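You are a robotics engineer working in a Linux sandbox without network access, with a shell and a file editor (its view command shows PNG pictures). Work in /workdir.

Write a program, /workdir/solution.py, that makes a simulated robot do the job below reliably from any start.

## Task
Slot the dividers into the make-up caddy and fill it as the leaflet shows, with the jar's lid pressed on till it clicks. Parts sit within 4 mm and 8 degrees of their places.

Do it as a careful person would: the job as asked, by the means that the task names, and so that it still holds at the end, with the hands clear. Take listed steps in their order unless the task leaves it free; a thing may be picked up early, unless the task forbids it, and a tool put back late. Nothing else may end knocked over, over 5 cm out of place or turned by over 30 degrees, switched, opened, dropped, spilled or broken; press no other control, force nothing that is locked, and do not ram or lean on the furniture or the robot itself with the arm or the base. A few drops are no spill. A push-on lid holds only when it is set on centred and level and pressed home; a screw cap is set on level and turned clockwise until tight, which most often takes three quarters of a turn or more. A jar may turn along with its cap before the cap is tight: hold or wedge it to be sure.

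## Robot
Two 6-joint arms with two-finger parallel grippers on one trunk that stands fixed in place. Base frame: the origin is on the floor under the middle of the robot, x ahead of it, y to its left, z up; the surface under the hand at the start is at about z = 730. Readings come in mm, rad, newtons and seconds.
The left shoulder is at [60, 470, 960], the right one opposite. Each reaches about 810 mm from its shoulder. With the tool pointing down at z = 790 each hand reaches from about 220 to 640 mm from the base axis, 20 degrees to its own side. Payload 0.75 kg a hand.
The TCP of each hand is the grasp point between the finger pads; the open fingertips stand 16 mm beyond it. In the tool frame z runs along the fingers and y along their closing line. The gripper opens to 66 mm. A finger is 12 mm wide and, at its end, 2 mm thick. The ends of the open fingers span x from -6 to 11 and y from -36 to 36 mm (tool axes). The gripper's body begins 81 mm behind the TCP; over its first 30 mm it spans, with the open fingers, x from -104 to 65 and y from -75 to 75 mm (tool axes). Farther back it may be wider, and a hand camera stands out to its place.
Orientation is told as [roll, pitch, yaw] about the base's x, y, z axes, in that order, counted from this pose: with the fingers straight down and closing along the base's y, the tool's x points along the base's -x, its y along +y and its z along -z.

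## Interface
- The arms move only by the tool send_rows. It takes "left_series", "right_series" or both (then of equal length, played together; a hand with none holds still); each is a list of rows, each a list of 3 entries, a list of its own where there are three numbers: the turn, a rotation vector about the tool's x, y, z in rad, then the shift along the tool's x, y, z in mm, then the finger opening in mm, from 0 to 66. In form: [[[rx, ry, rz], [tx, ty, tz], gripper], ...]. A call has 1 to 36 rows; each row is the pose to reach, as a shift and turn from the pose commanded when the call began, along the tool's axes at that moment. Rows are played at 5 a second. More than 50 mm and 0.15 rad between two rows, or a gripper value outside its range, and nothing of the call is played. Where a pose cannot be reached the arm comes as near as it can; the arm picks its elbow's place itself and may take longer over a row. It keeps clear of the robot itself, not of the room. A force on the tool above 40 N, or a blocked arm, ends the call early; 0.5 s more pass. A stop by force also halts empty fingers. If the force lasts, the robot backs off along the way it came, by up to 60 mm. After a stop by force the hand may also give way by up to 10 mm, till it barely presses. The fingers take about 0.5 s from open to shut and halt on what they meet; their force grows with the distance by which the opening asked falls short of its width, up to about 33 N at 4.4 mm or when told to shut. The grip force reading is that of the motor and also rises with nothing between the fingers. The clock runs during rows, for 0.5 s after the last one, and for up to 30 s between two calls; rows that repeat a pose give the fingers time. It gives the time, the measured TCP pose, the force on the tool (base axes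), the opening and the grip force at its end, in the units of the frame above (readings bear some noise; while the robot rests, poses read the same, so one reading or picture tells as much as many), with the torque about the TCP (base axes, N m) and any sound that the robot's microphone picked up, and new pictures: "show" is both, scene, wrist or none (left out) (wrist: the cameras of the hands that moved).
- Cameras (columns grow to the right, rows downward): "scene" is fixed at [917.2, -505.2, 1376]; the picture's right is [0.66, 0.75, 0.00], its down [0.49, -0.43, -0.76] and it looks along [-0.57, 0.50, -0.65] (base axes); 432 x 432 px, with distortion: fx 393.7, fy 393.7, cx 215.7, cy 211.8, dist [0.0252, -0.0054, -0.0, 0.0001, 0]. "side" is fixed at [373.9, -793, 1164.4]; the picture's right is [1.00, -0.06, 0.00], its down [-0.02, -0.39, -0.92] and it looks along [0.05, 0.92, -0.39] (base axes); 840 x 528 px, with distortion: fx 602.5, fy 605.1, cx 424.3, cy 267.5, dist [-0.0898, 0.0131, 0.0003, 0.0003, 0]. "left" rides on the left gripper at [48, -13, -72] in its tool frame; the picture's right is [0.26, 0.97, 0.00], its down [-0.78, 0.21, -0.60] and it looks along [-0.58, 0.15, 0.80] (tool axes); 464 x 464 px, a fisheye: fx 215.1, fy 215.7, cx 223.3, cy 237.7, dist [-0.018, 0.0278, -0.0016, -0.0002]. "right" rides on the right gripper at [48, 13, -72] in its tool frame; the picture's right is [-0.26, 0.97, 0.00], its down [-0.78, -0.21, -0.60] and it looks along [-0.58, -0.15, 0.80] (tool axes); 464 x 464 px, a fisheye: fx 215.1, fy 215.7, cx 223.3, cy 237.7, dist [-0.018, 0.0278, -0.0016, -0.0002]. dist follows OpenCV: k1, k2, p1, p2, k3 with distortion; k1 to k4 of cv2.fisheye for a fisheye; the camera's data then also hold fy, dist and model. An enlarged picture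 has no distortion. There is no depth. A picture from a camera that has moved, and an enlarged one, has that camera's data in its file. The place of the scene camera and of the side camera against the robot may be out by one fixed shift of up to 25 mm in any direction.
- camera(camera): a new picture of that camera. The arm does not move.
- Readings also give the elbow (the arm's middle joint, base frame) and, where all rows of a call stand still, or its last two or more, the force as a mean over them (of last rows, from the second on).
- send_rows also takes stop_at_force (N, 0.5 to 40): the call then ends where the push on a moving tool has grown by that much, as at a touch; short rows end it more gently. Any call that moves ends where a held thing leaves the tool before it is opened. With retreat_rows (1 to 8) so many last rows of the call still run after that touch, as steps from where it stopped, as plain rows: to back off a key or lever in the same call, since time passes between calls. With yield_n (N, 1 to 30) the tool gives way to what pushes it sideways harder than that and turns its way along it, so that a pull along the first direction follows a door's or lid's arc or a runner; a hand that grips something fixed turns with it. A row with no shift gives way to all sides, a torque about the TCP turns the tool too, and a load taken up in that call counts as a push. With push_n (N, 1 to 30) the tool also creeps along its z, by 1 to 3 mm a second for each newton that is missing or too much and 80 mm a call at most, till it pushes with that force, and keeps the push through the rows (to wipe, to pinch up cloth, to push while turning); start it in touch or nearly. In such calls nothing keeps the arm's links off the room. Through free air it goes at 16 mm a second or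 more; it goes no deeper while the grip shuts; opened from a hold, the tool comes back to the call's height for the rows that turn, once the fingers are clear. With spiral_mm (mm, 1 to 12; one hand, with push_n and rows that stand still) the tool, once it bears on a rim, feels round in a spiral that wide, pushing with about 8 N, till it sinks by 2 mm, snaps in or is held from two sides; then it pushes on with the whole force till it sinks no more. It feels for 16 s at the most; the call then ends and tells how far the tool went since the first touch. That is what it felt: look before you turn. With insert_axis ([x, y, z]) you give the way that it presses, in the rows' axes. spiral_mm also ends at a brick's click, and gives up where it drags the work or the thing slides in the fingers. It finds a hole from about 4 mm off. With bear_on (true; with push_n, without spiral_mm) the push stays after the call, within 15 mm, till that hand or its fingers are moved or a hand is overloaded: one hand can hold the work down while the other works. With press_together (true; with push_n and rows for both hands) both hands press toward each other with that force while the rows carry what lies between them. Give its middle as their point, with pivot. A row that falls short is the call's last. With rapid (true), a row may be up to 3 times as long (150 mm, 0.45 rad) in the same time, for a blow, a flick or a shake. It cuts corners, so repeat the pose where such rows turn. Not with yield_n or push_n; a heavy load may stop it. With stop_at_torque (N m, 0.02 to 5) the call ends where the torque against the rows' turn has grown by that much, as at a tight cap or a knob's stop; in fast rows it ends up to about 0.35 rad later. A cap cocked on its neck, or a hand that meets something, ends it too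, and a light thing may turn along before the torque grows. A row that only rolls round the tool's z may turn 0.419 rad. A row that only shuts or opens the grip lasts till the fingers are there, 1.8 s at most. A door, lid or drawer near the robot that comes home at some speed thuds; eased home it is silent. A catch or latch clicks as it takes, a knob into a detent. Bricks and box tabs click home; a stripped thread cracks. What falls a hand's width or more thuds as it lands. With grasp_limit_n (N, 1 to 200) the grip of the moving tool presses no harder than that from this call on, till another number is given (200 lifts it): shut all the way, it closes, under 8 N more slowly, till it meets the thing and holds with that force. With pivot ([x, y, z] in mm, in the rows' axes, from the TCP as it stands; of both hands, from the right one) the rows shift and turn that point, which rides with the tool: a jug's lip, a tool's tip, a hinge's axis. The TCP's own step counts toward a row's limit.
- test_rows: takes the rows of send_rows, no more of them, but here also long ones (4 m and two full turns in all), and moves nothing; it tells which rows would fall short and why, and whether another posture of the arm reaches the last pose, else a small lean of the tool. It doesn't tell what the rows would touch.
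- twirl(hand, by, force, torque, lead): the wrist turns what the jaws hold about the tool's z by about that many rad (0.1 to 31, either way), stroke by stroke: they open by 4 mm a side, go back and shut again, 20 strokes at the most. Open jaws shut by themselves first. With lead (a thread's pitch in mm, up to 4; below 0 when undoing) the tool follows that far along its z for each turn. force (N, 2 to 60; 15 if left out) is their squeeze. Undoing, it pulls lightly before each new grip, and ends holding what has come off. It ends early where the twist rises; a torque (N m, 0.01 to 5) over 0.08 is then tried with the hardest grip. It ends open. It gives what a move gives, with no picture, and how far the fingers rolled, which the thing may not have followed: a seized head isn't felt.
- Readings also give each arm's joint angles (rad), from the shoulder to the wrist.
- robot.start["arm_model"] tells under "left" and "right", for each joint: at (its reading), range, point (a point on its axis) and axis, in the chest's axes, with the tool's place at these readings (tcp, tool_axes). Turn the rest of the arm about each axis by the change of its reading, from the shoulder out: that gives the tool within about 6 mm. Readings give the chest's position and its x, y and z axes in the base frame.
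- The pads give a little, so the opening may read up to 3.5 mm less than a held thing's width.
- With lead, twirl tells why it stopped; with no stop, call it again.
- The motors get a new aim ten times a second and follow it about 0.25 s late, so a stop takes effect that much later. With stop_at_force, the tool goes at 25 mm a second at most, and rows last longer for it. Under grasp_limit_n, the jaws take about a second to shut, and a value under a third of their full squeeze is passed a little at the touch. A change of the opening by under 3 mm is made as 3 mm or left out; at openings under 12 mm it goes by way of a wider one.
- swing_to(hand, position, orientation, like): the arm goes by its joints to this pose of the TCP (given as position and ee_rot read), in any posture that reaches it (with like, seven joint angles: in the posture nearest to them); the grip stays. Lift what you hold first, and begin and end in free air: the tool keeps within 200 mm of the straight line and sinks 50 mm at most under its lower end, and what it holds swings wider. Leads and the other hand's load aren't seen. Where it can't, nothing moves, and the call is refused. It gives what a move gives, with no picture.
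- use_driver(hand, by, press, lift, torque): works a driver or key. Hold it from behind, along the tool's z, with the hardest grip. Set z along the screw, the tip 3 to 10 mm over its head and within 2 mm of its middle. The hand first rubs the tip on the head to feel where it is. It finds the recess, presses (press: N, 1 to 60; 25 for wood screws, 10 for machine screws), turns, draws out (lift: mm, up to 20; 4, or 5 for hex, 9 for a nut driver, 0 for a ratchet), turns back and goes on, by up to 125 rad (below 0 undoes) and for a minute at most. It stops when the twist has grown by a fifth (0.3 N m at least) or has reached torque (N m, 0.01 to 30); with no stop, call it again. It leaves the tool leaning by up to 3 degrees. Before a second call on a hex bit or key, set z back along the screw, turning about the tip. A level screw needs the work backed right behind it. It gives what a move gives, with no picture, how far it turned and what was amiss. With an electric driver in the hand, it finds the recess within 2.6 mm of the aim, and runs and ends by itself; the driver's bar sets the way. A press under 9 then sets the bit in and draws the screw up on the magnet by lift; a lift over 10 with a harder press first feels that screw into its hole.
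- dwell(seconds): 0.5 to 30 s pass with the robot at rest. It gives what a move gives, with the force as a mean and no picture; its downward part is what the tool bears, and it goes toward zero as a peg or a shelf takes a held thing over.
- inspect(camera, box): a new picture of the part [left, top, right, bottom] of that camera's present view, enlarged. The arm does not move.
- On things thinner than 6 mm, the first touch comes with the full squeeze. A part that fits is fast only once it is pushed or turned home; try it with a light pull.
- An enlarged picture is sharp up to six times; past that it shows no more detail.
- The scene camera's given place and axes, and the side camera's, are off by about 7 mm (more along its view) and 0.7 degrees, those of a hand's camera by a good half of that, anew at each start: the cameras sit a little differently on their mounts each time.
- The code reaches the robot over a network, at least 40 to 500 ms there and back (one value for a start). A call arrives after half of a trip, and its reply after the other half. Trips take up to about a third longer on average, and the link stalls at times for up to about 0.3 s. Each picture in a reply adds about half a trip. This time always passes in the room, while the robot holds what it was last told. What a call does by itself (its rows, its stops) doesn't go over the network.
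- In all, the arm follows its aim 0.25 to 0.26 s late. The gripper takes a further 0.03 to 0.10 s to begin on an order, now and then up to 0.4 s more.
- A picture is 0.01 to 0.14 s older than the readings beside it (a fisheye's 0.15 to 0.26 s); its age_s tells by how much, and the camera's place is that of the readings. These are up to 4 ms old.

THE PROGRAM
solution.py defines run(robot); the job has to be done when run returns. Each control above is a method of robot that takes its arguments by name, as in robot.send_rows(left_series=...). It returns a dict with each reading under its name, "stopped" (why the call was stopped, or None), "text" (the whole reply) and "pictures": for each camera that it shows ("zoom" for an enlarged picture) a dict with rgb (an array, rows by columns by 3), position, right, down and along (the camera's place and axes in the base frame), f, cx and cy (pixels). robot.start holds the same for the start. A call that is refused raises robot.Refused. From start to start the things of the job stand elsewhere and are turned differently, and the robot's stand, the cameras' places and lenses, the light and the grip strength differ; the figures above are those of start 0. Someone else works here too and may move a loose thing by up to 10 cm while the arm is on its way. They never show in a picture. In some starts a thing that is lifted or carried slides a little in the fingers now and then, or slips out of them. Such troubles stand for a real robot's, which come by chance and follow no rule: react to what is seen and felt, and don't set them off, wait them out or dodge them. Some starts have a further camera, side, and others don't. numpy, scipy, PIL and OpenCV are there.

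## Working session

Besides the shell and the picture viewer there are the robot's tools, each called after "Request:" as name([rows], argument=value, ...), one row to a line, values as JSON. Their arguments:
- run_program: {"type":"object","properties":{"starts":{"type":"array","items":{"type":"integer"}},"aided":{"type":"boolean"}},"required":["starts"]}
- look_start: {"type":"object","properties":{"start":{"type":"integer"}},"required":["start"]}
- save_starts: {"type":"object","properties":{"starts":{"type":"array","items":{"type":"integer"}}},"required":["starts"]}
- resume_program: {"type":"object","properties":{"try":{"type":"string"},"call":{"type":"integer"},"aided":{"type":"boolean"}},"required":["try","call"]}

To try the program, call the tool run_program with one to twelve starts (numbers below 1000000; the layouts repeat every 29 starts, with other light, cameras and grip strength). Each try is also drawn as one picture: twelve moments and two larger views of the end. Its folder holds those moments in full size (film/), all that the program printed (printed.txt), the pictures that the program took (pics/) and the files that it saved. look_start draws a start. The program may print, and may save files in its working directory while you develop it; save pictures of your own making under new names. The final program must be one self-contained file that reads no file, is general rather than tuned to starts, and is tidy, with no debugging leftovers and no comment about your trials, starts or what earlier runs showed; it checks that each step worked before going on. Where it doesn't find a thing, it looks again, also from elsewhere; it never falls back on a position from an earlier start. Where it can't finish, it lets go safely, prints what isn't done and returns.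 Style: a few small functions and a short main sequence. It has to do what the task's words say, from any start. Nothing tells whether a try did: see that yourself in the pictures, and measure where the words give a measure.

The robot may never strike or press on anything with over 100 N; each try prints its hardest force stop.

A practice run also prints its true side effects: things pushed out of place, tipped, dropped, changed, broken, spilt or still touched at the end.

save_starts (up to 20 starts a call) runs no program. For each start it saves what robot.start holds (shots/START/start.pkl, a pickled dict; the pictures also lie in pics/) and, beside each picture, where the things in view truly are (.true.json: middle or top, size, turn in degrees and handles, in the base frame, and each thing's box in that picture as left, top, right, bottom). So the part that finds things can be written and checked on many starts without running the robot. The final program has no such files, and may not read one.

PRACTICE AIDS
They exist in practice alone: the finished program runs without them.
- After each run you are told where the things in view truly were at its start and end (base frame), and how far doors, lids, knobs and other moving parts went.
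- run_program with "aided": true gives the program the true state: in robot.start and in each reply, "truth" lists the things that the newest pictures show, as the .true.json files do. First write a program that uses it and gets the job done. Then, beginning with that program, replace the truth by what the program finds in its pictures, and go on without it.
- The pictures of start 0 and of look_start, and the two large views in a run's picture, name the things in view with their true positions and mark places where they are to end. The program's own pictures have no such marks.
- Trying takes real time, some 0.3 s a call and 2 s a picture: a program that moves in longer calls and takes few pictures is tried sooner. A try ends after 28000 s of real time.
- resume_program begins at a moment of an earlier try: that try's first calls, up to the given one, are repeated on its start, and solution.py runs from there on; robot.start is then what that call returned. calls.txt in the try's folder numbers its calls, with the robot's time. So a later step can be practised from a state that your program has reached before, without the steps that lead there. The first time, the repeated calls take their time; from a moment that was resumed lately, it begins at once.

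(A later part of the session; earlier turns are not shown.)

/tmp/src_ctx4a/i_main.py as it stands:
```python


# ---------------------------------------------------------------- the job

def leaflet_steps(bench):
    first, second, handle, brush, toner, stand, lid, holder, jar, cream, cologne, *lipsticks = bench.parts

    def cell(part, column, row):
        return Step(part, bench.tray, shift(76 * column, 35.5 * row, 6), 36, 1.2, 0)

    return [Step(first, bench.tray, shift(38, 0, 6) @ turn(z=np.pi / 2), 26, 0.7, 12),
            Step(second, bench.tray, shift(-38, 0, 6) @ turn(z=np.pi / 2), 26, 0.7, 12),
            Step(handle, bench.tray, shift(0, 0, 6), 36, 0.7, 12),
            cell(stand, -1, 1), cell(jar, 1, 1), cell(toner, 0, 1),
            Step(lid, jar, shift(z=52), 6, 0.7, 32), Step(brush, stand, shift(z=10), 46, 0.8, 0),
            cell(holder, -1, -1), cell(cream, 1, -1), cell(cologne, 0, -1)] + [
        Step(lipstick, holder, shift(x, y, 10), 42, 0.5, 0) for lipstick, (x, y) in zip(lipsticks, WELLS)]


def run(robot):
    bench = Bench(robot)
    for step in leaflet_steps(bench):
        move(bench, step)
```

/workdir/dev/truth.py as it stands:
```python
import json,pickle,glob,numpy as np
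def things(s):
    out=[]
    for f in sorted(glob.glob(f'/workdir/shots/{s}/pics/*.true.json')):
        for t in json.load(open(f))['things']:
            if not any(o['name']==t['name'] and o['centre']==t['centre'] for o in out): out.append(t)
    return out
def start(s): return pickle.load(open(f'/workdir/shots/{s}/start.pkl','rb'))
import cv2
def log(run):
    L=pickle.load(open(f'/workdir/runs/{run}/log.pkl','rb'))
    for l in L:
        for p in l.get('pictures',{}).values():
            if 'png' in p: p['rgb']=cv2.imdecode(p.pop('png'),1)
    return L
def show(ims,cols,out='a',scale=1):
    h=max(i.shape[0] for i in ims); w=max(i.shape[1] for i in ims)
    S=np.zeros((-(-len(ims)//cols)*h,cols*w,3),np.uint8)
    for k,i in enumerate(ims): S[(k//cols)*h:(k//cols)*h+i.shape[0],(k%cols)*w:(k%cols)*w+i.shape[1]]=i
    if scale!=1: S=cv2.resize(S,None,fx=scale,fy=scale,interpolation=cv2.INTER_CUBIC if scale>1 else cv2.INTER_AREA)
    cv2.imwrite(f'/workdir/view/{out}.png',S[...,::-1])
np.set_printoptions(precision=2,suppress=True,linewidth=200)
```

```bash
cd /workdir && cat src/g_bench.py src/h_skills.py src/i_main.py
```

```text
# ---------------------------------------------------------------- the work bench

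LOOKOUTS = np.array([(300, -50, 270), (330, 130, 240), (120, 120, 240), (100, -50, 240)])
WIDE = (14, 8, 4, 2, 1.2)
RACKED = [("short divider", shift(-218) @ turn(z=np.pi / 2)), ("short divider", shift(-268) @ turn(z=np.pi / 2)),
          ("handle divider", shift(-318) @ turn(z=np.pi / 2)), ("blusher brush", shift(325, 115))]
LOOSE = ["toner bottle", "brush stand", "jar lid", "lipstick holder", "cotton pad jar", "cold cream jar",
         "cologne bottle"] + ["gold lipstick"] * 4


def leeway(thing):
    """How far a resting thing may lie from where it was last seen."""
    if tilt(thing.pose) > 4 * DEG:
        return spread((1.5, 1.5, 0.5), 1.5)
    size = {"board": 0.01, "socket": 0.01, "tray": 0.6}.get(thing.name, 1.5)
    return spread((size, size, 0.01), (0.01, 0.01, size / 2))


class Bench:
    """Both arms and all that stands on the table, in the board's frame."""

    def __init__(self, robot):
        self.pictures = robot.start["pictures"]
        base = inverse(find_board(self.pictures.values()))
        self.arms = [Arm(robot, name, base) for name in ("left", "right")]
        self.scenery = [Thing(name, SHAPES[name]) for name in ("trunk", "leaflet", "table", "rack")]
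        self.fixtures = [Thing(name, SHAPES[name]) for name in ("board", "tray", "socket")]
        (self.trunk, leaflet, *_), (self.board, self.tray, _) = self.scenery, self.fixtures
        self.trunk.pose, self.tray.pose = base, shift(y=45)
        self.lost = [leaflet] + [Thing(name, SHAPES[name]) for name in LOOSE]
        self.parts = [Thing(name, SHAPES[name], at) for name, at in RACKED] + self.lost[1:]
        self.seated, self.haunts = {}, {}
        self.first_shots = [(arm, self.pictures[arm.name], arm.joints) for arm in self.arms]

    def calibrate(self, shots):
        """Finds the board, the cameras' mounts and the arms' errors for the first time."""
        self.trunk.pose = inverse(find_board([*self.pictures.values()] + [picture for _, picture, _ in shots]))
        for arm in self.arms:
            arm.base = self.trunk.pose
            arm.find_mount([picture for taker, picture, _ in shots if taker is arm])
        for arm, picture, joints in shots:
            arm.doubt = arm.doubt + FIRST_DOUBT / 10
            self.register(arm, picture, joints, WIDE)

    def known(self, things):
        """Those of some things that rest at a known place."""
        return [thing for thing in things if thing not in self.lost + [arm.load for arm in self.arms]]

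    def obstacles(self, but=None):
        return [thing for thing in self.known(self.scenery + self.fixtures + self.parts) if thing is not but]

    def other(self, arm):
        return self.arms[arm is self.arms[0]]

    def carrier(self):
        return next((arm for arm in self.arms if arm.load), None)

    def register(self, arm, picture, joints, blurs=(7, 3, 1.2)):
        """Fits a picture's camera and the resting things that it shows. Returns the view and each thing's match."""
        other, things = self.other(arm), self.known(self.fixtures + self.parts)
        cover = self.known(self.scenery) + [other.body()] + ([other.load.moved(other.tool() @ other.hold)] if other.load else [])
        for attempt in range(4):
            view, twins = arm.view(picture, joints), [thing.moved(thing.pose, leeway(thing)) for thing in things]
            view.pose = nudged(view.pose, DICE.multivariate_normal(np.zeros(6), view.cov) * (attempt > 1))
            matches = fit([view], twins, cover, WIDE if attempt else blurs)
            if matches[view].share > 0.55:
                arm.learn(view, matches[view].cov, joints)
                for thing, twin in zip(things, twins):
                    if matches[twin].share > 0.45 and matches[twin].count > 20:
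                        thing.pose = twin.pose
                for part, step in self.seated.items():
                    part.pose = step.goal() if step.play < 1 else part.pose
                view.cov = 4 * matches[view].cov
                break
            arm.forget(1)
        else:
            view = arm.view(picture, joints)
        return view, {thing: matches[twin] for thing, twin in zip(things, twins)}

    def tour(self):
        """Pictures from above the whole table, each time from somewhat different places."""
        shots = []
        for arm in self.arms:
            self.park(self.other(arm))
            arm.opening = 0 if arm.load else 66
            for point in LOOKOUTS * (-arm.side, 1, 1) + DICE.uniform(-25, 25, (4, 3)) * (1, 1, 0):
                self.travel(arm, arm.over(point))
                shots.append((arm, arm.snap(), arm.joints))
        self.park(arm)
        return shots

    def survey(self):
        """Checks that all parts are where they were, and looks for those that are not, in up to three tours."""
        views = []
        for _ in range(3):
            views, shots = views[-4:], self.first_shots + self.tour()
            if self.first_shots:
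                self.first_shots = []
                self.calibrate(shots)
            for arm, picture, joints in shots:
                arm.forget(1)
                views.append(self.register(arm, picture, joints, (4, 2, 1.2))[0])
            for part in self.known(self.parts):
                match = check(views, part, part.pose, self.obstacles(part))
                if match.share < (0.3 if part in self.seated else 0.45) and match.count > 30:
                    self.lost.append(part)
            for part, at in [(part, at) for part in self.lost for at in self.haunts.get(part, ())]:
                if part in self.lost and check(views, part, at, self.obstacles()).share > 0.6:
                    part.pose = at
                    self.lost.remove(part)
            for thing in search(views, self.lost, self.obstacles()) if self.lost else ():
                self.lost.remove(thing)
                self.seated.pop(thing, None)
            if not self.lost:
                return

    def look(self, arm):
        return self.register(arm, arm.snap(), arm.joints)

    def examine(self, arm, part):
        """Finds a part's whole pose, as seen from one arm and checked from the other, also where it has slid."""
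        other, carrier, (own, _) = self.other(arm), self.carrier(), self.look(arm)
        tool = (carrier or arm).tool()
        start = tool @ carrier.hold if carrier else part.pose
        second, _ = self.register(other, other.zoom(part.moved(start).corners()), other.joints)
        second.cov, own.cov = second.cov + spread(0.3, 0.03), spread(1e-3, 1e-4)
        own.riders, second.riders, best = (), (), (-1, None, None)
        for slide in np.linspace(0, 1, 20)[:, None] ** 0.5 * DICE.normal(size=(20, 6)) * (6, 0, 8, 0, 0.3, 0):
            slid = tool @ nudged(shift(*PADS), slide) @ shift(*-PADS) @ inverse(tool) @ start
            twin = part.moved(slid, spread((2, 1, 2), (0.7, 3, 0.7), tool))
            matches = fit([own, second], [twin], self.obstacles(part) + [arm.body(), other.body()], (8, 4, 2, 1.2))
            best = max(best, (matches[twin].share - 0.04 * slide.any(), twin.pose, matches), key=lambda option: option[0])
            if best[0] > 0.68:
                break
        self.dbg = [f"{m.share:.2f}/{m.count}" for m in best[2].values()], own, second, start
        if best[0] < 0.35:
            raise Trouble(f"the {part.name} cannot be made out")
        part.pose = best[1]
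        if carrier:
            carrier.hold = inverse(tool) @ part.pose

    def watch(self, arm, tool):
        """Brings the other arm's camera to where it sees best this arm's load at a tool pose."""
        watcher, part = self.other(arm), arm.load.moved(tool @ arm.hold)
        x, y, _ = part.centre() - apply(watcher.base, watcher.shoulder[:3, 3])
        heading, lean = np.mgrid[-45:46:15, 30:61:15].reshape(2, -1) * DEG
        tools = (shift(*part.centre()) @ turn(z=np.arctan2(y, x) + heading) @ turn(y=-lean)
                 @ shift(z=220) @ turn(y=np.pi + 12 * DEG) @ shift(x=-30))
        watcher.opening, watcher.exit = 66, watcher.outward
        costs = strain(watcher, tools) + (35 - self.clearance(watcher, tools))
        cover = self.obstacles() + [arm.body().moved(tool)]
        for index, eye in enumerate((tools @ watcher.mount)[:, :3, 3]):
            lines = apply(part.pose, part.feelers) - eye
            hidden = trace(cover, eye, unit(lines))[0] < norm(lines, axis=1)
            costs[index] += 4 * hidden.mean() - 1.5 * abs(unit(lines[0]) @ tool[:3, 1])
        self.travel(watcher, watcher.solve(tools[costs.argmin()]))
        self.look(watcher)

    def clearance(self, arm, tools):
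        """How clear a hand and its load are of everything else at some tool poses."""
        points = hand_feelers(arm.opening, arm.opening, arm.side)
        if arm.load:
            points = np.vstack([hand_feelers(arm.grip.width, arm.grip.opening, arm.side), apply(arm.hold, arm.load.feelers)])
        other = self.other(arm)
        return clearance(apply(tools, points), self.obstacles() + [other.body()] + [other.load] * bool(other.load), 35.0)

    def travel(self, arm, goal):
        """Goes to some joint angles, on a way that is high enough to keep clear of everything."""
        ends, options = arm.tool(np.array([arm.aim, goal])), []
        for level in range(60, 341, 40):
            stops = [arm.aim, *arm.solve(shift(z=(level - ends[:, 2, 3]).clip(0)) @ ends).clip(LOWEST, HIGHEST), goal]
            path = np.vstack([np.linspace(a, b, int(14 * np.abs(b - a).max()) + 2)[1:] for a, b in zip(stops, stops[1:])])
            options.append((((35 - self.clearance(arm, arm.tool(path))) ** 3).sum() + 2 * level, path))
        arm.follow(min(options, key=lambda option: option[0])[1], FAST)
        arm.settle()

    def park(self, arm):
        home = arm.over(LOOKOUTS[0] * (-arm.side, 1, 1) if arm.load else apply(arm.base, (300, 450 * arm.side, 1030)))
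        if norm(home - arm.aim) > 0.3:
            self.travel(arm, home)

    def standoff(self, arm, tool, out):
        """The nearest pose along a way out at which the hand and its load are well clear."""
        tools = shift(*np.outer(out, np.arange(20, 141, 10))) @ tool
        return tools[np.r_[self.clearance(arm, tools[:-1]) > 16, True].argmax()]

    def retreat(self, arm):
        arm.line(self.standoff(arm, arm.tool(), arm.exit), BRISK)


# ---------------------------------------------------------------- skills

def misfit(part, goal):
    """How far a part is from a pose: the largest shift of its lower corners, at the best of its spins."""
    corners = part.moved(pose()).corners().clip(max=(999, 999, 50))
    if len(spins(part.name)) > 4:
        corners = corners * UP
    return norm(apply(part.pose, corners) - apply(goal @ spins(part.name), corners), axis=2).max(1).min()


def past_fingers(tool, out):
    """The direction nearest to a way out in which open fingers slide past what is between them."""
    return unit(out - tool[:3, 1] * (out @ tool[:3, 1]))


def let_go(bench, arm, out):
    arm.load, arm.exit = None, past_fingers(arm.tool(), out)
    arm.set_jaws(arm.grip.opening)
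    bench.retreat(arm)


def sight(bench, arm, part, least):
    """Looks at the part that is to be taken, and returns how far it is from where it was expected."""
    expected = part.pose
    if bench.carrier():
        bench.examine(arm, part)
    elif bench.look(arm)[1][part].share < least:
        raise Trouble(f"the {part.name} is not where it was")
    return misfit(part, expected)


def reach(bench, route):
    """Brings open fingers round a part. Returns the arm."""
    part, giver = route.part, bench.carrier()
    for _ in range(3):
        cost, arm, grip, grasp, out = route.grasp(giver)
        if cost == np.inf:
            raise Trouble(f"no hand can get at the {part.name}")
        if not giver:
            bench.park(bench.other(arm))
        arm.grip, arm.opening, arm.exit = grip, grip.opening, past_fingers(part.pose @ grasp, out)
        bench.travel(arm, arm.solve(bench.standoff(arm, part.pose @ grasp, arm.exit)))
        if sight(bench, arm, part, 0.4) < 6:
            break
    arm.approach(shift(*-10 * arm.exit) @ bench.standoff(arm, part.pose @ grasp, arm.exit), arm.exit, 1.5)
    arm.line(part.pose @ grasp, BRISK)
    sight(bench, arm, part, 0.25)
    if norm(offset(arm.tool(), part.pose @ grasp)[:3]) > 2:
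        arm.settle(0.7)
        arm.approach(part.pose @ grasp, arm.exit, 1.5)
    return arm


def take(bench, route):
    """Takes hold of a part where it rests, or out of the other hand."""
    part, giver, arm = route.part, bench.carrier(), reach(bench, route)
    hold = inverse(arm.tool()) @ part.pose
    arm.set_jaws(0)
    if not arm.grips():
        raise Trouble(f"the fingers shut to {arm.width} mm on the {part.name}")
    arm.load, arm.exit, arm.hold = part, UP, shift(y=-apply(hold, (arm.grip.x, 0, arm.grip.z))[1]) @ hold
    arm.clicked = False
    bench.seated.pop(part, None)
    if giver:
        let_go(bench, giver, giver.outward)
        bench.park(giver)
    else:
        bench.haunts[part] = part.pose, route.step.goal()


def lower(arm, target, force, clicks=False):
    """Lowers the load to a pose, and pushes harder, up to a force, till it is there or has clicked."""
    tool = target @ inverse(arm.hold)
    arm.line(tool, SLOW)
    for push in range(3, force + 1, 3):
        if arm.force[2] > 33 or (arm.clicked if clicks else arm.tool()[2, 3] < tool[2, 3] + 2):
            break
        arm.push(push)


def enter(bench, arm, step):
    """Lines the load up over its seat and feeds it in. Returns whether it got past the rim."""
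    rim, *stops = step.stops
    arm.approach(step.goal(rim + 3) @ inverse(arm.hold), UP, 2)
    bench.examine(arm, step.part)
    if misfit(step.part, step.goal(rim + 3)) > step.play:
        arm.approach(step.goal(rim + 3) @ inverse(arm.hold), UP, step.play)
    for height in stops:
        lower(arm, step.goal(height), min(step.force, 6))
        bench.examine(arm, step.part)
        if misfit(step.part, step.goal(height - 1)) > 4 + step.play:
            return False
        arm.settle(0.5)
    return True


def press_home(bench, arm, step):
    """Takes the load down to the bottom of its seat. Returns whether it is seen, or for the lid heard, to be home."""
    clicks = step.part.name == "jar lid"
    for _ in range(1 if clicks else 2):
        lower(arm, step.goal(-1), step.force, clicks)
        arm.push(0)
        bench.examine(arm, step.part)
        if arm.clicked if clicks else (step.part.corners() - step.part.moved(step.goal()).corners())[:, 2].mean() < 1.5:
            return True
    return False


def centre(bench, arm, step):
    """Slides the seated load, and with it what it sits in, to its very place."""
    for _ in range(4):
        place = bench.seated[step.base].goal() @ step.seat if step.base in bench.seated else step.goal()
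        if misfit(arm.load, place) < 1.8:
            return
        arm.settle(0.7)
        arm.line(shift(*(place - arm.load.pose)[:3, 3]) @ arm.tool(), SLOW)
        bench.examine(arm, arm.load)


def put(bench, arm, step):
    """Feeds the load into its seat, and tries afresh where it catches."""
    for _ in range(6):
        if enter(bench, arm, step) and press_home(bench, arm, step):
            return
        arm.line(step.goal(step.stops[0] + 10) @ inverse(arm.hold), BRISK)
        arm.settle()
    raise Trouble(f"the {step.part.name} does not go into its place")


def leave(bench, arm, step):
    """Lets go of a seated part and checks that it has stayed."""
    let_go(bench, arm, UP)
    bench.examine(arm, step.part)
    if misfit(step.part, step.goal()) > 2.5 + step.play:
        raise Trouble(f"the {step.part.name} has not stayed in its place")
    middle = shift(*step.part.middle)
    step.part.pose = upright(step.part.pose @ middle) @ inverse(middle)
    step.part.pose[2, 3] = step.goal()[2, 3]
    bench.seated[step.part] = step


def carry(bench, route):
    """Brings the load into its seat, by way of the mat or the other hand where need be."""
    part = route.part
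    bench.retreat(bench.carrier())
    for leg in range(8):
        arm = bench.carrier()
        cost, kind, at = route.next_stop(arm, bench.other(arm), 3 * leg)
        if cost == np.inf:
            break
        bench.park(bench.other(arm))
        if kind == "air":
            bench.travel(arm, arm.solve(at @ inverse(arm.hold)))
            bench.look(arm)
            part.pose = arm.tool() @ arm.hold
            take(bench, route)
            continue
        step = route.step if kind == "goal" else Step(part, bench.board, at)
        arm.hold = arm.hold @ inverse(at) @ step.goal()
        at_rim = step.goal(step.stops[0]) @ inverse(arm.hold)
        bench.travel(arm, arm.solve(bench.standoff(arm, at_rim, UP)))
        bench.watch(arm, at_rim)
        bench.examine(arm, part)
        if norm(offset(at_rim, step.goal(step.stops[0]) @ inverse(arm.hold))[:3]) > 5:
            continue
        put(bench, arm, step)
        if kind == "goal":
            return
        leave(bench, arm, step)
        take(bench, route)
        bench.retreat(bench.carrier())
    raise Trouble(f"no way was found for the {part.name}")


def move(bench, step):
    """Does one step. A part that is in its seat already is only pressed home and centred."""
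    part = step.part
    if part in bench.lost or step.base in bench.lost:
        raise Trouble(f"the {part.name} or its place is not to be seen")
    route = Route(bench.arms, step, bench.obstacles(part))
    if not bench.carrier():
        take(bench, route)
    part.pose = bench.carrier().tool() @ bench.carrier().hold
    sunk = misfit(part, step.goal()) < 15 and abs((part.pose - step.goal())[2, 3]) < 3
    if sunk:
        bench.watch(bench.carrier(), bench.carrier().tool())
    if not (sunk and press_home(bench, bench.carrier(), step)):
        carry(bench, route)
    centre(bench, bench.carrier(), step)
    leave(bench, bench.carrier(), step)


def take_stock(bench):
    """Notes what the hands still hold, gets them clear, and looks over the table."""
    for arm in sorted((arm for arm in bench.arms if arm.grip), key=lambda arm: bool(arm.load)):
        arm.set_jaws(arm.opening)
        if arm.load and not arm.grips():
            bench.lost.append(arm.load)
            arm.load = None
        if arm.opening == 0 and not arm.load:
            arm.set_jaws(arm.grip.opening)
        bench.retreat(arm)
    bench.survey()


# ---------------------------------------------------------------- the job

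PASSES = 10


def leaflet_steps(bench):
    first, second, handle, brush, toner, stand, lid, holder, jar, cream, cologne, *lipsticks = bench.parts

    def groove(part, side):
        return Step(part, bench.tray, shift(38 * side, 0, 6) @ turn(z=np.pi / 2), (26, 20, 10), 0.7, 12)

    def cell(part, column, row):
        return Step(part, bench.tray, shift(76 * column, 35.5 * row, 6), (36, 28, 8), 1.2)

    return [groove(first, 1), groove(second, -1),
            Step(handle, bench.tray, shift(z=6), (36, 29, 22, 12), 0.7, 12),
            cell(stand, -1, 1), cell(jar, 1, 1), cell(toner, 0, 1),
            Step(lid, jar, shift(z=52.5), (6,), 0.7, 45), Step(brush, stand, shift(z=14), (42, 36, 18), 0.8),
            cell(holder, -1, -1), cell(cream, 1, -1), cell(cologne, 0, -1)] + [
        Step(lipstick, holder, shift(x, y, 26), (26, 20, 10), 0.6, 6) for lipstick, (x, y) in zip(lipsticks, WELLS)]


def undone(bench, steps):
    return [step for step in steps
            if bench.seated.get(step.part) is not step or step.part in bench.lost or misfit(step.part, step.goal()) > 3.4]


def plan(bench, steps):
    things = bench.obstacles()
    in_sight = [step for step in steps if step.part in things and step.base in things]
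    return clearing(bench.arms, things, bench.board, in_sight) + steps


def give_up(bench, steps):
    """Puts back what a hand still holds, and tells what is not done."""
    with suppress(Trouble):
        take_stock(bench)
        if bench.carrier():
            part = bench.carrier().load
            move(bench, Step(part, bench.board, bench.haunts[part][0], (36, 28, 8)))
        for arm in bench.arms:
            bench.park(arm)
    print("Not done:", ", ".join(step.part.name for step in undone(bench, steps)) or "the last check")


def run(robot):
    bench = Bench(robot)
    steps, queue = leaflet_steps(bench), []
    for _ in range(PASSES):
        try:
            take_stock(bench)
            queue = queue if bench.carrier() else plan(bench, undone(bench, steps))
            if not queue:
                print("The caddy is complete.")
                return
            while queue:
                move(bench, queue[0])
                queue.pop(0)
        except Trouble as trouble:
            print("Setback:", trouble)
    give_up(bench, steps)
```

```bash
cd /workdir && cat dev/fake.py && cat dev/z_dev.py && cat dev/build.sh dev/lg.sh
```

```text
"""kinematic stand-in for the robot with rendered pictures: python fake.py START"""
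from world import *
import io
RESUME=''
exec(open('/workdir/dev/z_dev.py').read())
class Fake:
    class Refused(Exception): pass
    def __init__(s,n):
        s.Bi,s.fixed,s.parts=world(n); s.s0=truth.start(n); s.start=s.s0; s.t=0; s.rng=np.random.default_rng(n)
        s.arms={h:Arm(s,h,s.Bi) for h in ('left','right')}
        for a in s.arms.values(): a.errors[6:12]=s.rng.normal(0,.015,6); a.cmd=forward(a.command); a.width=66
        s.start=s.reply(); s.start['pictures']={'scene':s.s0['pictures']['scene'],**{h:s.render(h) for h in s.arms}}
    def reply(s):
        r=dict(stopped=None,text='',time_s=s.t,pictures={})
        for h,a in s.arms.items():
            T=a.shoulder@forward(a.joints); r[h+'_position']=T[:3,3]; r[h+'_ee_rot']=Rotation.from_matrix(T[:3,:3]*(-1,1,-1)).as_euler('xyz'); r[h+'_opening']=a.width; r[h+'_force']=[0,0,0]
            if a.load and a.load.name=='jar lid' and a.load.pose[2,3]<60 and abs(a.load.pose[0,3]-76)<9: r['text']='sound: a click'
        return r
    def render(s,h,box=None):
        a=s.arms[h]; p=dict(s.s0['pictures'][h]); C=a.shoulder@forward(a.joints)@a.mount
        p.update(position=C[:3,3],right=C[:3,0],down=C[:3,1],along=C[:3,2])
        if box:
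            r=View(p,pose(),None).rays(np.reshape(box,(2,2))*1.); u=r[:,:2]/r[:,2:]; f=464/np.ptp(u,axis=0).max(); p.update(f=f,fy=f,cx=-f*u[0,0],cy=-f*u[0,1],model='pin')
        v=View(p,a.tool()@a.mount,None); px=vector(*np.meshgrid(np.arange(464),np.arange(464)))
        d,c,_=v.expect(s.fixed+s.parts+[Thing('j',fingers(a.width)+palm(a.width,a.side)[:2],a.tool())]+[b.body() for b in s.arms.values() if b is not a],px)
        p['rgb']=cv2.GaussianBlur(c.reshape(464,464,3),(0,0),.7).clip(0,255).astype(np.uint8); return p
    def camera(s,camera): return dict(pictures={camera:s.render(camera)})
    def inspect(s,camera,box): return dict(pictures={'zoom':s.render(camera,box)})
    def send_rows(s,**kw):
        (k,rows),=kw.items(); a=s.arms[k.split('_')[0]]; C=a.cmd; assert len(rows)<=36
        for w,t,g in rows:
            T=C@pose(Rotation.from_rotvec(w).as_matrix(),t); o=offset(a.cmd,T); assert norm(o[:3])<=50 and norm(o[3:])<=.15,o; a.cmd=T
            q=backward(T); a.joints=np.clip(a.joints,q-lead(q,1),q-lead(q,-1))
            if a.load and not all(b.load is a.load for b in s.arms.values()): a.load.pose=a.tool()@a.hold
            pts=apply(a.tool(),hand_feelers(round(a.width),round(a.width),a.side))
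            if a.load: pts=np.vstack([pts,apply(a.load.pose,a.load.feelers)])
            for t in s.fixed+s.parts+[b.body() for b in s.arms.values() if b is not a]:
                if t is not a.load and not (a.load and (a.load.name,t.name) in (('gold lipstick','lipstick holder'),('blusher brush','brush stand'),('jar lid','cotton pad jar'))) and clearance(pts,[t])<-3.5: say('!!HIT',t.name,clearance(pts,[t]).round(1))
        if g==0 and not a.load:
            p=min(s.parts,key=lambda p:clearance(apply(a.tool(),PADS[None]),[p])); a.load=p; a.hold=inverse(a.tool())@p.pose
            z=apply(inverse(a.hold),PADS)[2]; a.width=min(GRIPS[p.name],key=lambda g:abs(g.z-z)).width-1
        elif g>0: a.load=None; a.width=g
        s.t+=.2*len(rows)+.7; return s.reply()
n=int(sys.argv[1]); os.makedirs(f'/tmp/fake{n}',exist_ok=True); os.chdir(f'/tmp/fake{n}'); time.sleep=lambda s:None
run(Fake(n),False)


# ================= development harness =================
import pickle, os, traceback
cv2.setNumThreads(1)
np.set_printoptions(precision=1, suppress=True, linewidth=220)
class Dev: quiet=False; costs=''; text=''; calls=0; log=None; rec=None; t=0; pics=0; truth=None; overlay=True; bench=None
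def say(*a): Dev.quiet or print(f'[{Dev.calls} {Dev.t:.0f}s c{time.process_time():.0f}]',*a,file=Dev.log,flush=True)
def short(t): return t.name.replace('cotton ','').replace('cold ','').replace('lipstick holder','holder').replace('brush stand','stand').replace('jar lid','lid').split()[0][:5]
def six(o): return f'{o[:3]}{o[3:]/DEG}'
class Recorder:
    def __init__(s,robot):
        s.robot=robot; s.start=robot.start; s.Refused=robot.Refused; s.keep('start',{},robot.start)
    def keep(s,name,kw,r):
        Dev.text=r['text']; Dev.t=r.get('time_s',Dev.t); Dev.truth=r.get('truth',Dev.truth)
        if Dev.rec:
            d=dict(r); d['pictures']={k:{**{a:b for a,b in p.items() if a!='rgb'},'png':cv2.imencode('.png',p['rgb'])[1]} for k,p in r.get('pictures',{}).items()}
            pickle.dump((name,kw,d),Dev.rec); Dev.rec.flush()
    def __getattr__(s,name):
        def call(**kw):
            r=getattr(s.robot,name)(**kw); Dev.calls+=1; s.keep(name,kw,r); return r
        return call
def wrap(owner,name,after=None,before=None):
    f=owner[name] if isinstance(owner,dict) else getattr(owner,name)
    def g(*a,**k):
        pre=before(*a,**k) if before else None
        r=f(*a,**k)
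        if after: after(r,pre,*a,**k)
        return r
    owner.__setitem__(name,g) if isinstance(owner,dict) else setattr(owner,name,g)
def overlay(view,things,others,tag):
    if not Dev.overlay: return
    k=2 if view.fisheye else 1; im=cv2.resize(view.rgb,None,fx=k,fy=k,interpolation=cv2.INTER_CUBIC)
    e=Edges(view,things,others,3); p,m,w=e.match(things,0.9)
    for u,ww in zip(e.pixels,w): cv2.circle(im,tuple((((u+.5)*k-.5)*16).round().astype(int).tolist()),20,(0,255,0) if ww>0.12 else (255,0,0),-1,cv2.LINE_AA,4)
    os.makedirs('ov',exist_ok=True); cv2.imwrite(f'ov/{Dev.calls}{tag}.jpg',im[...,::-1])
def _sent(r,pre,arm,commands):
    extra=[l for l in Dev.text.split('\n') if not l.startswith(('time_s','left_','right_','chest','left joints','right joints'))]
    say(f'   {arm.name[0]} {len(commands)}r at',arm.tool()[:3,3],'off',six(offset(arm.tool(arm.aim),arm.tool())),'F',np.array(arm.force),'w',arm.width,*extra)
wrap(Arm,'send',_sent)
def _reg(r,pre,b,arm,picture,joints,*blurs):
    v,m=r; cam,poses=pre; n=sum(x.count for x in m.values()); sh=sum(x.share*(x.count+1) for x in m.values())/(n+1)
    mv=lambda t:offset(poses[t],t.pose)[:3]
    say(f'  look {arm.name[0]}{"" if v.fisheye else " zoom"} {sh:.2f}/{n}',six(offset(cam,v.pose)),' '.join(f'{short(t)} {m[t].share:.2f}/{m[t].count}'+(str(mv(t)) if norm(mv(t))>1.2 else '') for t in m if m[t].count>15 and (m[t].share<.6 or norm(mv(t))>1.2)))
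    if joints is arm.joints: overlay(v,list(m),b.known(b.scenery),'')
wrap(Bench,'register',_reg,lambda b,arm,p,j,*bl:(arm.tool(j)@arm.mount,{t:t.pose for t in b.fixtures+b.parts}))
def _exam(r,pre,b,arm,part):
    ms,own,second,start=b.dbg
    say('  exam',*ms[1:],six(offset(start,part.pose)),'part at',part.pose[:3,3],'tilt',part.pose[:2,2]/DEG,'yaw %.1f'%(np.arctan2(part.pose[1,0],part.pose[0,0])/DEG))
    for v,tag in ((own,'a'),(second,'b')): overlay(v,b.known(b.fixtures+b.parts),b.known(b.scenery)+[a.body() for a in b.arms],tag)
wrap(Bench,'examine',_exam)
wrap(Bench,'survey',lambda r,pre,b,*a:say('SURVEY lost',[t.name for t in b.lost],' '.join(f'{short(t)}{t.pose[:3,3].round().astype(int)}'+(f't{tilt(t.pose)/DEG:.0f}' if tilt(t.pose)>.03 else '') for t in b.parts+b.scenery[1:2]+[b.tray])))
wrap(Route,'grasp',lambda r,pre,R,*a:say(f' grasp {R.part.name} cost {r[0]:.1f}',r[1].name,r[2],'lean %.0f'%np.degrees(np.arctan2(-r[3][2,0],-r[3][2,2]))))
wrap(Route,'next_stop',lambda r,pre,R,*a:say(f' next {r[1]} cost {r[0]:.1f}',r[2][:3,3]))
class Saver(pickle.Pickler):
    def persistent_id(s,o): return 'ROBOT' if isinstance(o,Recorder) else o.__name__ if isinstance(o,type) and globals().get(o.__name__) is o else None
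def _move(b,step):
    Dev.bench=b; say('MOVE',step.part.name,'to',step.base.name)
    b.dbg=None
    with open(f'state{Dev.calls}.pkl','wb') as f: Saver(f).dump(b)
wrap(globals(),'move',lambda r,pre,b,step:say('DONE',step.part.name,'in',step.base.name,(inverse(step.goal())@step.part.pose)[:3,3],'tray',b.tray.pose[:2,3]),_move)
wrap(globals(),'check',lambda r,pre,v,t,at,k:say('  check',short(t),at[:3,3],f'{r.share:.2f}/{r.count}') if r.share<.65 else 0)
wrap(globals(),'enter',lambda r,pre,*a:say(' ENTER',r))
wrap(globals(),'press_home',lambda r,pre,*a:say(' HOME',r))
def _quiet(*a): Dev.quiet=True
def _planned(r,pre,*a): Dev.quiet=False; say('PLAN',*[short(s.part)+('^' if s.base.name=='board' else '') for s in r],Dev.costs); Dev.costs=''
wrap(globals(),'plan',_planned,_quiet)
def _diff(r,pre,arms,things,steps): Dev.costs+=f" {short(steps[-1].part)}{'^' if steps[-1].base.name=='board' else ''}:{r:.1f}"
wrap(globals(),'difficulty',_diff)
def _trouble(s,why): say('TROUBLE',why); Exception.__init__(s,why)
Trouble.__init__=_trouble
def load_state(path,robot):
    class Loader(pickle.Unpickler):
        def persistent_load(s,n): return robot if n=='ROBOT' else globals()[n]
    b=Loader(open(path,'rb')).load()
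    for t in b.scenery+b.fixtures+b.parts: at=t.pose; t.__dict__.clear() if False else None; t.__dict__.pop('skin',0); t.__dict__.pop('feelers',0); t.__init__(t.name,SHAPES[t.name],at)
    return b
real_run=run
def run(robot,record=True):
    Dev.log=Dev.log or open('log.txt','w'); Dev.rec=open('rec.pkl','wb') if record else None
    robot=Recorder(robot)
    if RESUME:
        def init(b,robot): b.__dict__.update(load_state(RESUME,robot).__dict__)
        Bench.__init__=init; Dev.calls=int(RESUME.split('state')[-1][:-4])
    try: real_run(robot)
    except Exception: say(traceback.format_exc()); print(traceback.format_exc()[-600:])
    print(f'calls {Dev.calls} t {Dev.t:.0f} cpu {time.process_time():.0f}')
#!/bin/bash
# build.sh            -> final file;  build.sh dev [state.pkl] [extra.py] -> with harness
cd /workdir
if [ "$1" = dev ]; then
  ( echo "import os; os.environ['OPENBLAS_NUM_THREADS']='1'"; cat src/*.py; echo "RESUME='${2:+/workdir/runs/$2}'"; cat dev/z_dev.py $3 ) > solution.py
else cat src/*.py > solution.py; fi
python -m py_compile solution.py && rm -rf __pycache__
#!/bin/bash
# lg.sh RUN from to : condensed log
awk -v a=$2 -v b=$3 '{n=substr($1,2)+0} n>=a && n<=b' /workdir/runs/$1/log.txt | grep -v "${4:- look }" | sed -E 's/^\[([0-9]+) [^]]*\] +/\1 /; s/\[ +/[/g; s/ +\]/]/g; s/  +/ /g' | cut -c1-190
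```

```bash
cd /workdir && cat dev/t21.py dev/t29.py dev/lab.py dev/sub.py dev/world.py
```

```text
from world import *
class Stub: pass
def carry(arms,step,obst):
    p=step.part; o=''; R=Route(arms,step,obst); giver=None
    for leg in range(5):
        c,arm,grip,G,outd=R.grasp(giver); arm.hold=inverse(G); arm.grip=grip
        if c==np.inf: return o+'FAIL',99
        if leg==0: c0=c
        lean=np.degrees(np.arctan2(-G[2,0],-G[2,2]))
        c2,kind,at=R.next_stop(arm,arms[arm is arms[0]],3*leg); p.pose=at
        o+=f'{arm.name[0]}{GRIPS[p.name].index(grip)}:{lean:.0f}'+(f'({c:.0f})' if c>4 else '')
        if c2==np.inf: return o+'STUCK',99
        if kind=='goal': return o+(f'<{c2:.0f}>' if c2>4 else ''),c0
        giver=arm if kind=='air' else None; o+='~' if giver else '_'
        arm.joints=arm.solve(p.pose@G); arm.width=grip.width
    return o+'LOOP',99
ORDER=os.environ.get('ORDER')
for s in map(int,sys.argv[1:]):
    Bi,fixed,parts=world(s); r=Stub(); r.start=truth.start(s); b=Bench(r); t0=time.time()
    for a in b.arms: a.base=Bi
    b.trunk.pose=Bi; b.scenery[1].pose=fixed[4].pose; b.lost=[]
    for p in b.parts:
        q=next((q for q in parts if q.name==p.name),None)
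        if q: p.pose=q.pose; parts.remove(q)
        else: b.lost.append(p)
    steps=[x for x in leaflet_steps(b) if x.part not in b.lost]
    if ORDER: steps=[steps[int(c,16)] for c in ORDER if int(c,16)<len(steps)]
    out=[]; total=0; queue=plan(b,steps); t1=time.time()-t0
    for st in queue:
        o,c=carry(b.arms,st,b.obstacles(st.part)); st.part.pose=st.goal(); total+=c
        if c>6 or st.base is b.board or '<' in o: out.append(st.part.name.replace('lipstick h','h').replace('brush s','s')[:3]+('^' if st.base is b.board else ' ')+o)
    print(s,f'{t1:.0f}s sum {total:.0f}',' | '.join(out),flush=True)
from world import *
import lab
d0=difficulty
def d(arms,things,steps):
    r=d0(arms,things,steps); l=steps[-1]
    if r>8 or l.base.name=='board': print('   ',l.part.name,l.part.pose[:3,3].round(),round(tilt(l.part.pose)/DEG),'base',apply(inverse(arms[0].base),l.part.pose[:3,3]).round(),l.base.name,l.seat[:2,3],round(r,1))
    return r
lab.difficulty=d
exec(open('t21.py').read())
import os; os.environ['OPENBLAS_NUM_THREADS']='1'
import glob,time,sys
from truth import *
import truth
for _f in sorted(glob.glob('/workdir/src/*.py')): exec(compile(open(_f).read(),_f,'exec'))
def campose(c): return pose(np.c_[c['right'],c['down'],c['along']],c['position'])
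def ortho(T): return pose(Rotation.from_matrix(T[:3,:3]).as_matrix(),T[:3,3])
def true_board(T):
    A=[];B=[]
    for t in T:
        loc={'handle divider':(-318,0),'jar lid':(275,10),'blusher brush':(325,115),'purple work board':(0,0),'caddy tray':(0,45)}.get(t['name'])
        if loc: A.append(loc);B.append(t['centre'][:2])
    A=np.array(A)@[1,1j];B=np.array(B)@[1,1j]
    r=np.sum((B-B.mean())*np.conj(A-A.mean())); r/=abs(r); c=B.mean()-r*A.mean()
    return shift(c.real,c.imag,740)@turn(z=np.angle(r))
def true_things(s):
    T=truth.things(s); B=true_board(T)
    out=[Thing('board',SHAPES['board'],B),Thing('tray',SHAPES['tray'],B@shift(0,45,0))]
    for t in T:
        if t['name'] in SHAPES and t['tilt']==0:
            out.append(Thing(t['name'],SHAPES[t['name']],shift(*t['centre'][:2],t['foot_top_z'][0])@turn(z=t['yaw']*DEG)))
    for t in out: t.cov=spread((.4,.4,.02),(.02,.02,.3))
    out[0].cov=spread(.01,.001)
    return out,[Thing('table',SHAPES['table'],B)]
def draw(view,things,others,k=2):
    im=cv2.resize(view.rgb,None,fx=k,fy=k,interpolation=cv2.INTER_CUBIC)
    e=Edges(view,things,others,3); p,m,w=e.match(things,0.9)
    for u,ww in zip(e.pixels,w): cv2.circle(im,tuple((((u+.5)*k-.5)*16).round().astype(int).tolist()),16,(0,255,0) if ww>0.12 else (255,0,0),-1,cv2.LINE_AA,4)
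    return im
def sub(p,*pairs):
    p='/workdir/'+(p if '/' in p else 'src/'+p); s=open(p).read()
    for a,b in zip(pairs[::2],pairs[1::2]):
        assert s.count(a)==1,(p,a,s.count(a)); s=s.replace(a,b)
    open(p,'w').write(s)
from lab import *
NAMES=['short divider']*2+['handle divider','cotton pad jar','toner bottle','brush stand','jar lid','blusher brush','cold cream jar','cologne bottle','lipstick holder']+['gold lipstick']*4
def true_pose(t,Bi):
    th=Thing(t['name'],SHAPES[t['name']]); c=apply(Bi,np.array(t['centre'],float)); yaw=t['yaw']*DEG+np.arctan2(Bi[1,0],Bi[0,0])
    if t['tilt']==0: return shift(c[0],c[1],t['foot_top_z'][0]-740)@turn(z=yaw)
    d=np.array([np.sign(c[0]),0,0]) if abs(c[0])-360>abs(c[1])-160 else np.array([0,np.sign(c[1]),0])
    if t['tilt']>45:
        e=np.array([np.cos(yaw),np.sin(yaw),0]); d=e*np.sign(e@d)
    return shift(*c)@turn(*(np.cross(UP,d)*t['tilt']*DEG))@turn(z=yaw)@shift(*-th.middle)
def world(s):
    T=truth.things(s)
    if s+29<40:
        for t in truth.things(s+29):
            if not any(o['name']==t['name'] and norm(np.subtract(o['centre'],t['centre']))<15 for o in T): pass
    Bi=inverse(true_board(T)); parts=[]
    for n in dict.fromkeys(NAMES):
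        ps=[Thing(n,SHAPES[n],true_pose(t,Bi)) for t in T if t['name']==n]
        parts+=sorted(ps,key=lambda p:-p.pose[0,3])
    ly=260
    for p in parts:
        if p.name=='toner bottle' and tilt(p.pose)>1: ly=p.centre()[1]+(52 if s%29!=21 else 10)
    fixed=[Thing(n,SHAPES[n],p) for n,p in (('table',pose()),('trunk',Bi),('board',pose()),('socket',pose()),('leaflet',shift(0,ly,-10)),('tray',shift(0,45)))]
    return Bi,fixed,parts
```

```bash
cd /workdir/dev && (timeout 560 python fake.py 0 > /tmp/f0.out 2>&1 &  timeout 560 python fake.py 22 > /tmp/f22.out 2>&1; wait); cat /tmp/f0.out /tmp/f22.out; grep -E "TROUBLE|HIT|PLAN|DONE|check" /tmp/fake0/log.txt /tmp/fake22/log.txt | cut -c1-220
```

```text
  File "<string>", line 27, in g
  File "/workdir/src/g_bench.py", line 98, in survey
    views, shots = views[-4:], self.first_shots + self.tour()
                                                  ~~~~~~~~~^^
  File "/workdir/src/g_bench.py", line 90, in tour
    shots.append((arm, arm.snap(), arm.joints))
                       ~~~~~~~~^^
  File "/workdir/src/e_arm.py", line 181, in snap
    return self.robot.camera(camera=self.name)["pictures"][self.name]
           ~~~~~~~~~~~~~~~~~^^^^^^^^^^^^^^^^^^
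  File "<string>", line 21, in call
  File "<string>", line 15, in keep
KeyError: 'text'

calls 3 t 6 cpu 2

  File "<string>", line 27, in g
  File "/workdir/src/g_bench.py", line 98, in survey
    views, shots = views[-4:], self.first_shots + self.tour()
                                                  ~~~~~~~~~^^
  File "/workdir/src/g_bench.py", line 90, in tour
    shots.append((arm, arm.snap(), arm.joints))
                       ~~~~~~~~^^
  File "/workdir/src/e_arm.py", line 181, in snap
    return self.robot.camera(camera=self.name)["pictures"][self.name]
           ~~~~~~~~~~~~~~~~~^^^^^^^^^^^^^^^^^^
  File "<string>", line 21, in call
  File "<string>", line 15, in keep
KeyError: 'text'

calls 3 t 6 cpu 2
```

```bash
cd /workdir/dev && sed -i "s/return dict(pictures={camera:s.render(camera)})/return dict(text='',pictures={camera:s.render(camera)})/; s/return dict(pictures={'zoom':s.render(camera,box)})/return dict(text='',pictures={'zoom':s.render(camera,box)})/" fake.py && (timeout 570 python fake.py 0 > /tmp/f0.out 2>&1 &  timeout 570 python fake.py 22 > /tmp/f22.out 2>&1; wait); tail -n 8 /tmp/f0.out /tmp/f22.out; grep -E "TROUBLE|HIT|PLAN|DONE|check" /tmp/fake0/log.txt /tmp/fake22/log.txt | cut -c1-220
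```

```text
==> /tmp/f0.out <==
Setback: the gold lipstick has not stayed in its place
The caddy is complete.
calls 597 t 867 cpu 247

==> /tmp/f22.out <==
Setback: the gold lipstick has not stayed in its place
Setback: the gold lipstick has not stayed in its place
Setback: the gold lipstick has not stayed in its place
The caddy is complete.
calls 654 t 975 cpu 264
/tmp/fake0/log.txt:[64 103s c35] !!HIT tray -3.5
/tmp/fake0/log.txt:[64 103s c35] !!HIT tray -3.6
/tmp/fake0/log.txt:[64 103s c35] !!HIT tray -3.6
/tmp/fake0/log.txt:[65 105s c35] !!HIT tray -3.6
/tmp/fake0/log.txt:[65 105s c35] !!HIT tray -3.6
/tmp/fake0/log.txt:[65 105s c35] !!HIT tray -3.6
/tmp/fake0/log.txt:[68 106s c36] !!HIT tray -3.6
/tmp/fake0/log.txt:[68 106s c36] !!HIT tray -3.6
/tmp/fake0/log.txt:[68 106s c36] !!HIT tray -3.6
/tmp/fake0/log.txt:[94 142s c45] !!HIT tray -3.6
/tmp/fake0/log.txt:[94 142s c45] !!HIT tray -3.6
/tmp/fake0/log.txt:[95 144s c45] !!HIT tray -3.6
/tmp/fake0/log.txt:[95 144s c45] !!HIT tray -3.6
/tmp/fake0/log.txt:[95 144s c45] !!HIT tray -3.6
/tmp/fake0/log.txt:[98 145s c47] !!HIT tray -3.6
/tmp/fake0/log.txt:[98 145s c47] !!HIT tray -3.6
/tmp/fake0/log.txt:[98 145s c47] !!HIT tray -3.6
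/tmp/fake0/log.txt:[124 182s c56] !!HIT tray -3.6
/tmp/fake0/log.txt:[124 182s c56] !!HIT tray -3.6
/tmp/fake0/log.txt:[124 182s c56] !!HIT tray -3.5
/tmp/fake0/log.txt:[124 182s c56] !!HIT tray -3.5
/tmp/fake0/log.txt:[127 183s c57] !!HIT tray -3.5
/tmp/fake0/log.txt:[127 183s c57] !!HIT tray -3.5
/tmp/fake0/log.txt:[127 183s c57] !!HIT tray -3.6
/tmp/fake0/log.txt:[127 183s c57] !!HIT tray -3.6
/tmp/fake0/log.txt:[128 185s c58] !!HIT tray -3.6
/tmp/fake0/log.txt:[128 185s c58] !!HIT tray -3.6
/tmp/fake0/log.txt:[128 185s c58] !!HIT tray -3.6
/tmp/fake0/log.txt:[131 186s c59] !!HIT tray -3.6
/tmp/fake0/log.txt:[131 186s c59] !!HIT tray -3.6
/tmp/fake0/log.txt:[131 186s c59] !!HIT tray -3.6
/tmp/fake0/log.txt:[264 391s c114] !!HIT socket -8.5
/tmp/fake0/log.txt:[264 391s c114] !!HIT socket -8.5
/tmp/fake0/log.txt:[264 391s c114] !!HIT socket -8.5
/tmp/fake0/log.txt:[264 391s c114] !!HIT socket -8.7
/tmp/fake0/log.txt:[264 391s c114] !!HIT socket -10.1
/tmp/fake0/log.txt:[264 391s c114] !!HIT socket -7.1
/tmp/fake0/log.txt:[532 753s c227] TROUBLE the gold lipstick has not stayed in its place
/tmp/fake22/log.txt:[261 400s c107] !!HIT socket -8.2
/tmp/fake22/log.txt:[261 400s c107] !!HIT socket -8.2
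/tmp/fake22/log.txt:[261 400s c107] !!HIT socket -8.2
/tmp/fake22/log.txt:[261 400s c107] !!HIT socket -8.1
/tmp/fake22/log.txt:[261 400s c107] !!HIT socket -12.7
/tmp/fake22/log.txt:[261 400s c107] !!HIT socket -7.5
/tmp/fake22/log.txt:[408 597s c171] TROUBLE the gold lipstick has not stayed in its place
/tmp/fake22/log.txt:[450 666s c187] TROUBLE the gold lipstick has not stayed in its place
/tmp/fake22/log.txt:[525 778s c216] TROUBLE the gold lipstick has not stayed in its place
```

```bash
cd /workdir && grep -n "" /tmp/fake22/log.txt | awk -F'[][ ]' '$2>=395 && $2<=412' | cut -c1-200 | sed -E 's/\[ +/[/g; s/  +/ /g'; grep -c . /tmp/fake22/log.txt; grep -E "PLAN|DONE|SURVEY" /tmp/fake22/log.txt | cut -c1-250
```

```text
529:[395 589s c163] l 4r at [-58.7 22.4 104.9] off [0.4 -0.3 0. ][0. -0. -0.] F [0 0 0] w 19 
530:[396 589s c164] look l 0.98/1035 [-0.2 -0.2 0.1][-0. 0. -0.] colog 0.98/226[-1.4 -0.2 -0. ]
531:[397 589s c165] look r zoom 0.99/825 [0.1 0. 0.1][-0. -0. 0.] colog 0.99/106[1.3 0.3 -0. ]
532:[397 589s c165] exam 0.98/124 0.97/118 [-0. 0. -0.][0. 0. -0.] part at [-58.9 22.6 42.1] tilt [0. 0.] yaw -0.1
533:[398 590s c166] l 4r at [-58.7 22.3 93.9] off [0.4 -0.3 0. ][0. -0. -0.] F [0 0 0] w 19 
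534:[399 591s c166] l 3r at [-58.7 22.3 93.9] off [0.4 -0.3 0. ][0. -0. -0.] F [0 0 0] w 19 
535:[400 591s c166] look l 0.98/980 [-0.1 -0.2 0. ][0. -0. 0.] colog 0.99/221[-1.4 -0.3 -0. ]
536:[401 591s c167] look r zoom 0.99/824 [0.1 0. 0.1][-0. -0. 0.] colog 0.99/135[1.3 0.3 -0. ]
537:[401 591s c167] exam 0.98/114 0.97/101 [0.1 -0.1 -0.1][-0.1 -0.1 -0. ] part at [-58.7 22.5 31. ] tilt [-0.1 0.1] yaw -0.1
538:[402 593s c167] l 4r at [-62.8 23.7 94.8] off [-1.1 0.5 -0.2][-0. 0.2 0.1] F [0 0 0] w 19 
539:[403 593s c168] look l 0.98/976 [-0.1 -0.2 0.1][-0. -0. 0.] colog 0.99/225[-1.4 -0.4 -0. ]
540:[404 593s c169] look r zoom 0.99/829 [0. -0. 0.][-0. -0. 0.] colog 0.99/122[1.4 0.4 -0. ]
541:[404 593s c169] exam 0.98/114 0.93/102 [-0. 0.1 -0.1][-0. -0. 0.] part at [-62.9 23.9 31.8] tilt [0. 0.2] yaw -0.0
542:[405 594s c169] l 3r at [-62.9 23.4 94.8] off [-1.1 0.5 -0.2][-0. 0.2 0.1] F [0 0 0] w 30.0 
543:[406 597s c169] l 9r at [-63.1 23.3 154.5] off [-0.2 -0.1 -0.3][-0. 0. 0.] F [0 0 0] w 30.0 
544:[407 597s c170] look l 0.98/1280 [0.1 0.5 -0.3][0. 0.1 0. ] colog 0.97/171[-1.5 -0.2 -0. ]
545:[408 597s c171] look r zoom 0.99/1002 [0. 0. 0.][-0. -0. 0.] colog 0.99/122[1.5 0.2 -0. ]
546:[408 597s c171] exam 0.91/80 0.95/148 [0.1 0.2 -0.2][0.1 -0.1 -0. ] part at [-62.9 24.2 31.6] tilt [-0.1 0.1] yaw -0.0
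547:[408 597s c171] TROUBLE the gold lipstick has not stayed in its place
548:[409 598s c171] l 3r at [-63. 23.8 154.2] off [-0.2 -0.1 -0.3][-0. 0. 0.] F [0 0 0] w 30.0 
549:[410 599s c171] l 4r at [-63.2 23.7 174. ] off [-0.1 -0.1 -0.3][-0. 0. 0.] F [0 0 0] w 30.0 
550:[411 601s c171] r 3r at [106.6 8. 227.8] off [0.5 -0.5 1.3][0. 0.1 0. ] F [0 0 0] w 66.0 
551:[412 602s c171] r 5r at [126.1 9.5 226.4] off [-0.5 0.4 -1.4][-0.1 -0.1 -0. ] F [0 0 0] w 66.0 
848
[19 36s c15] SURVEY lost [] short[-218    0    0] short[-268    0    0] handl[-318    0    0] blush[325 115   0] toner[170 110   0] stand[-223  136    0] lid[275  10   0] holde[-215 -119    0] pad[173  41   0] cream[200 -95   0] colog[ 306 -114    0]
[431 642s c177] SURVEY lost [] short[38 45  6] short[-38  45   6] handl[ 0 45  6] blush[-76  81  20] toner[ 0 80  6] stand[-76  81   6] lid[76 80 59] holde[-75   9   6] pad[76 80  6] cream[76 11  6] colog[1 9 6] gold[-63  25  32] gold[-122  -65    0]
[473 711s c192] SURVEY lost [] short[38 45  6] short[-38  45   6] handl[ 0 45  6] blush[-76  81  20] toner[ 0 80  6] stand[-76  81   6] lid[76 81 59] holde[-75   9   6] pad[76 81  6] cream[76 11  6] colog[0 9 6] gold[-63  24  32] gold[-122  -65    0]
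[548 822s c221] SURVEY lost [] short[38 45  6] short[-38  45   6] handl[ 0 45  6] blush[-76  81  20] toner[ 0 80  6] stand[-76  81   6] lid[76 81 59] holde[-75   9   6] pad[76 81  6] cream[75 11  6] colog[1 9 6] gold[-60  23  32] gold[-90  26  33] go
[654 975s c264] SURVEY lost [] short[38 45  6] short[-38  45   6] handl[ 0 45  6] blush[-76  81  20] toner[ 0 80  6] stand[-76  81   6] lid[76 80 59] holde[-75   9   6] pad[76 80  6] cream[76 11  6] colog[1 9 6] gold[-60  23  32] gold[-89  23  32] go
```

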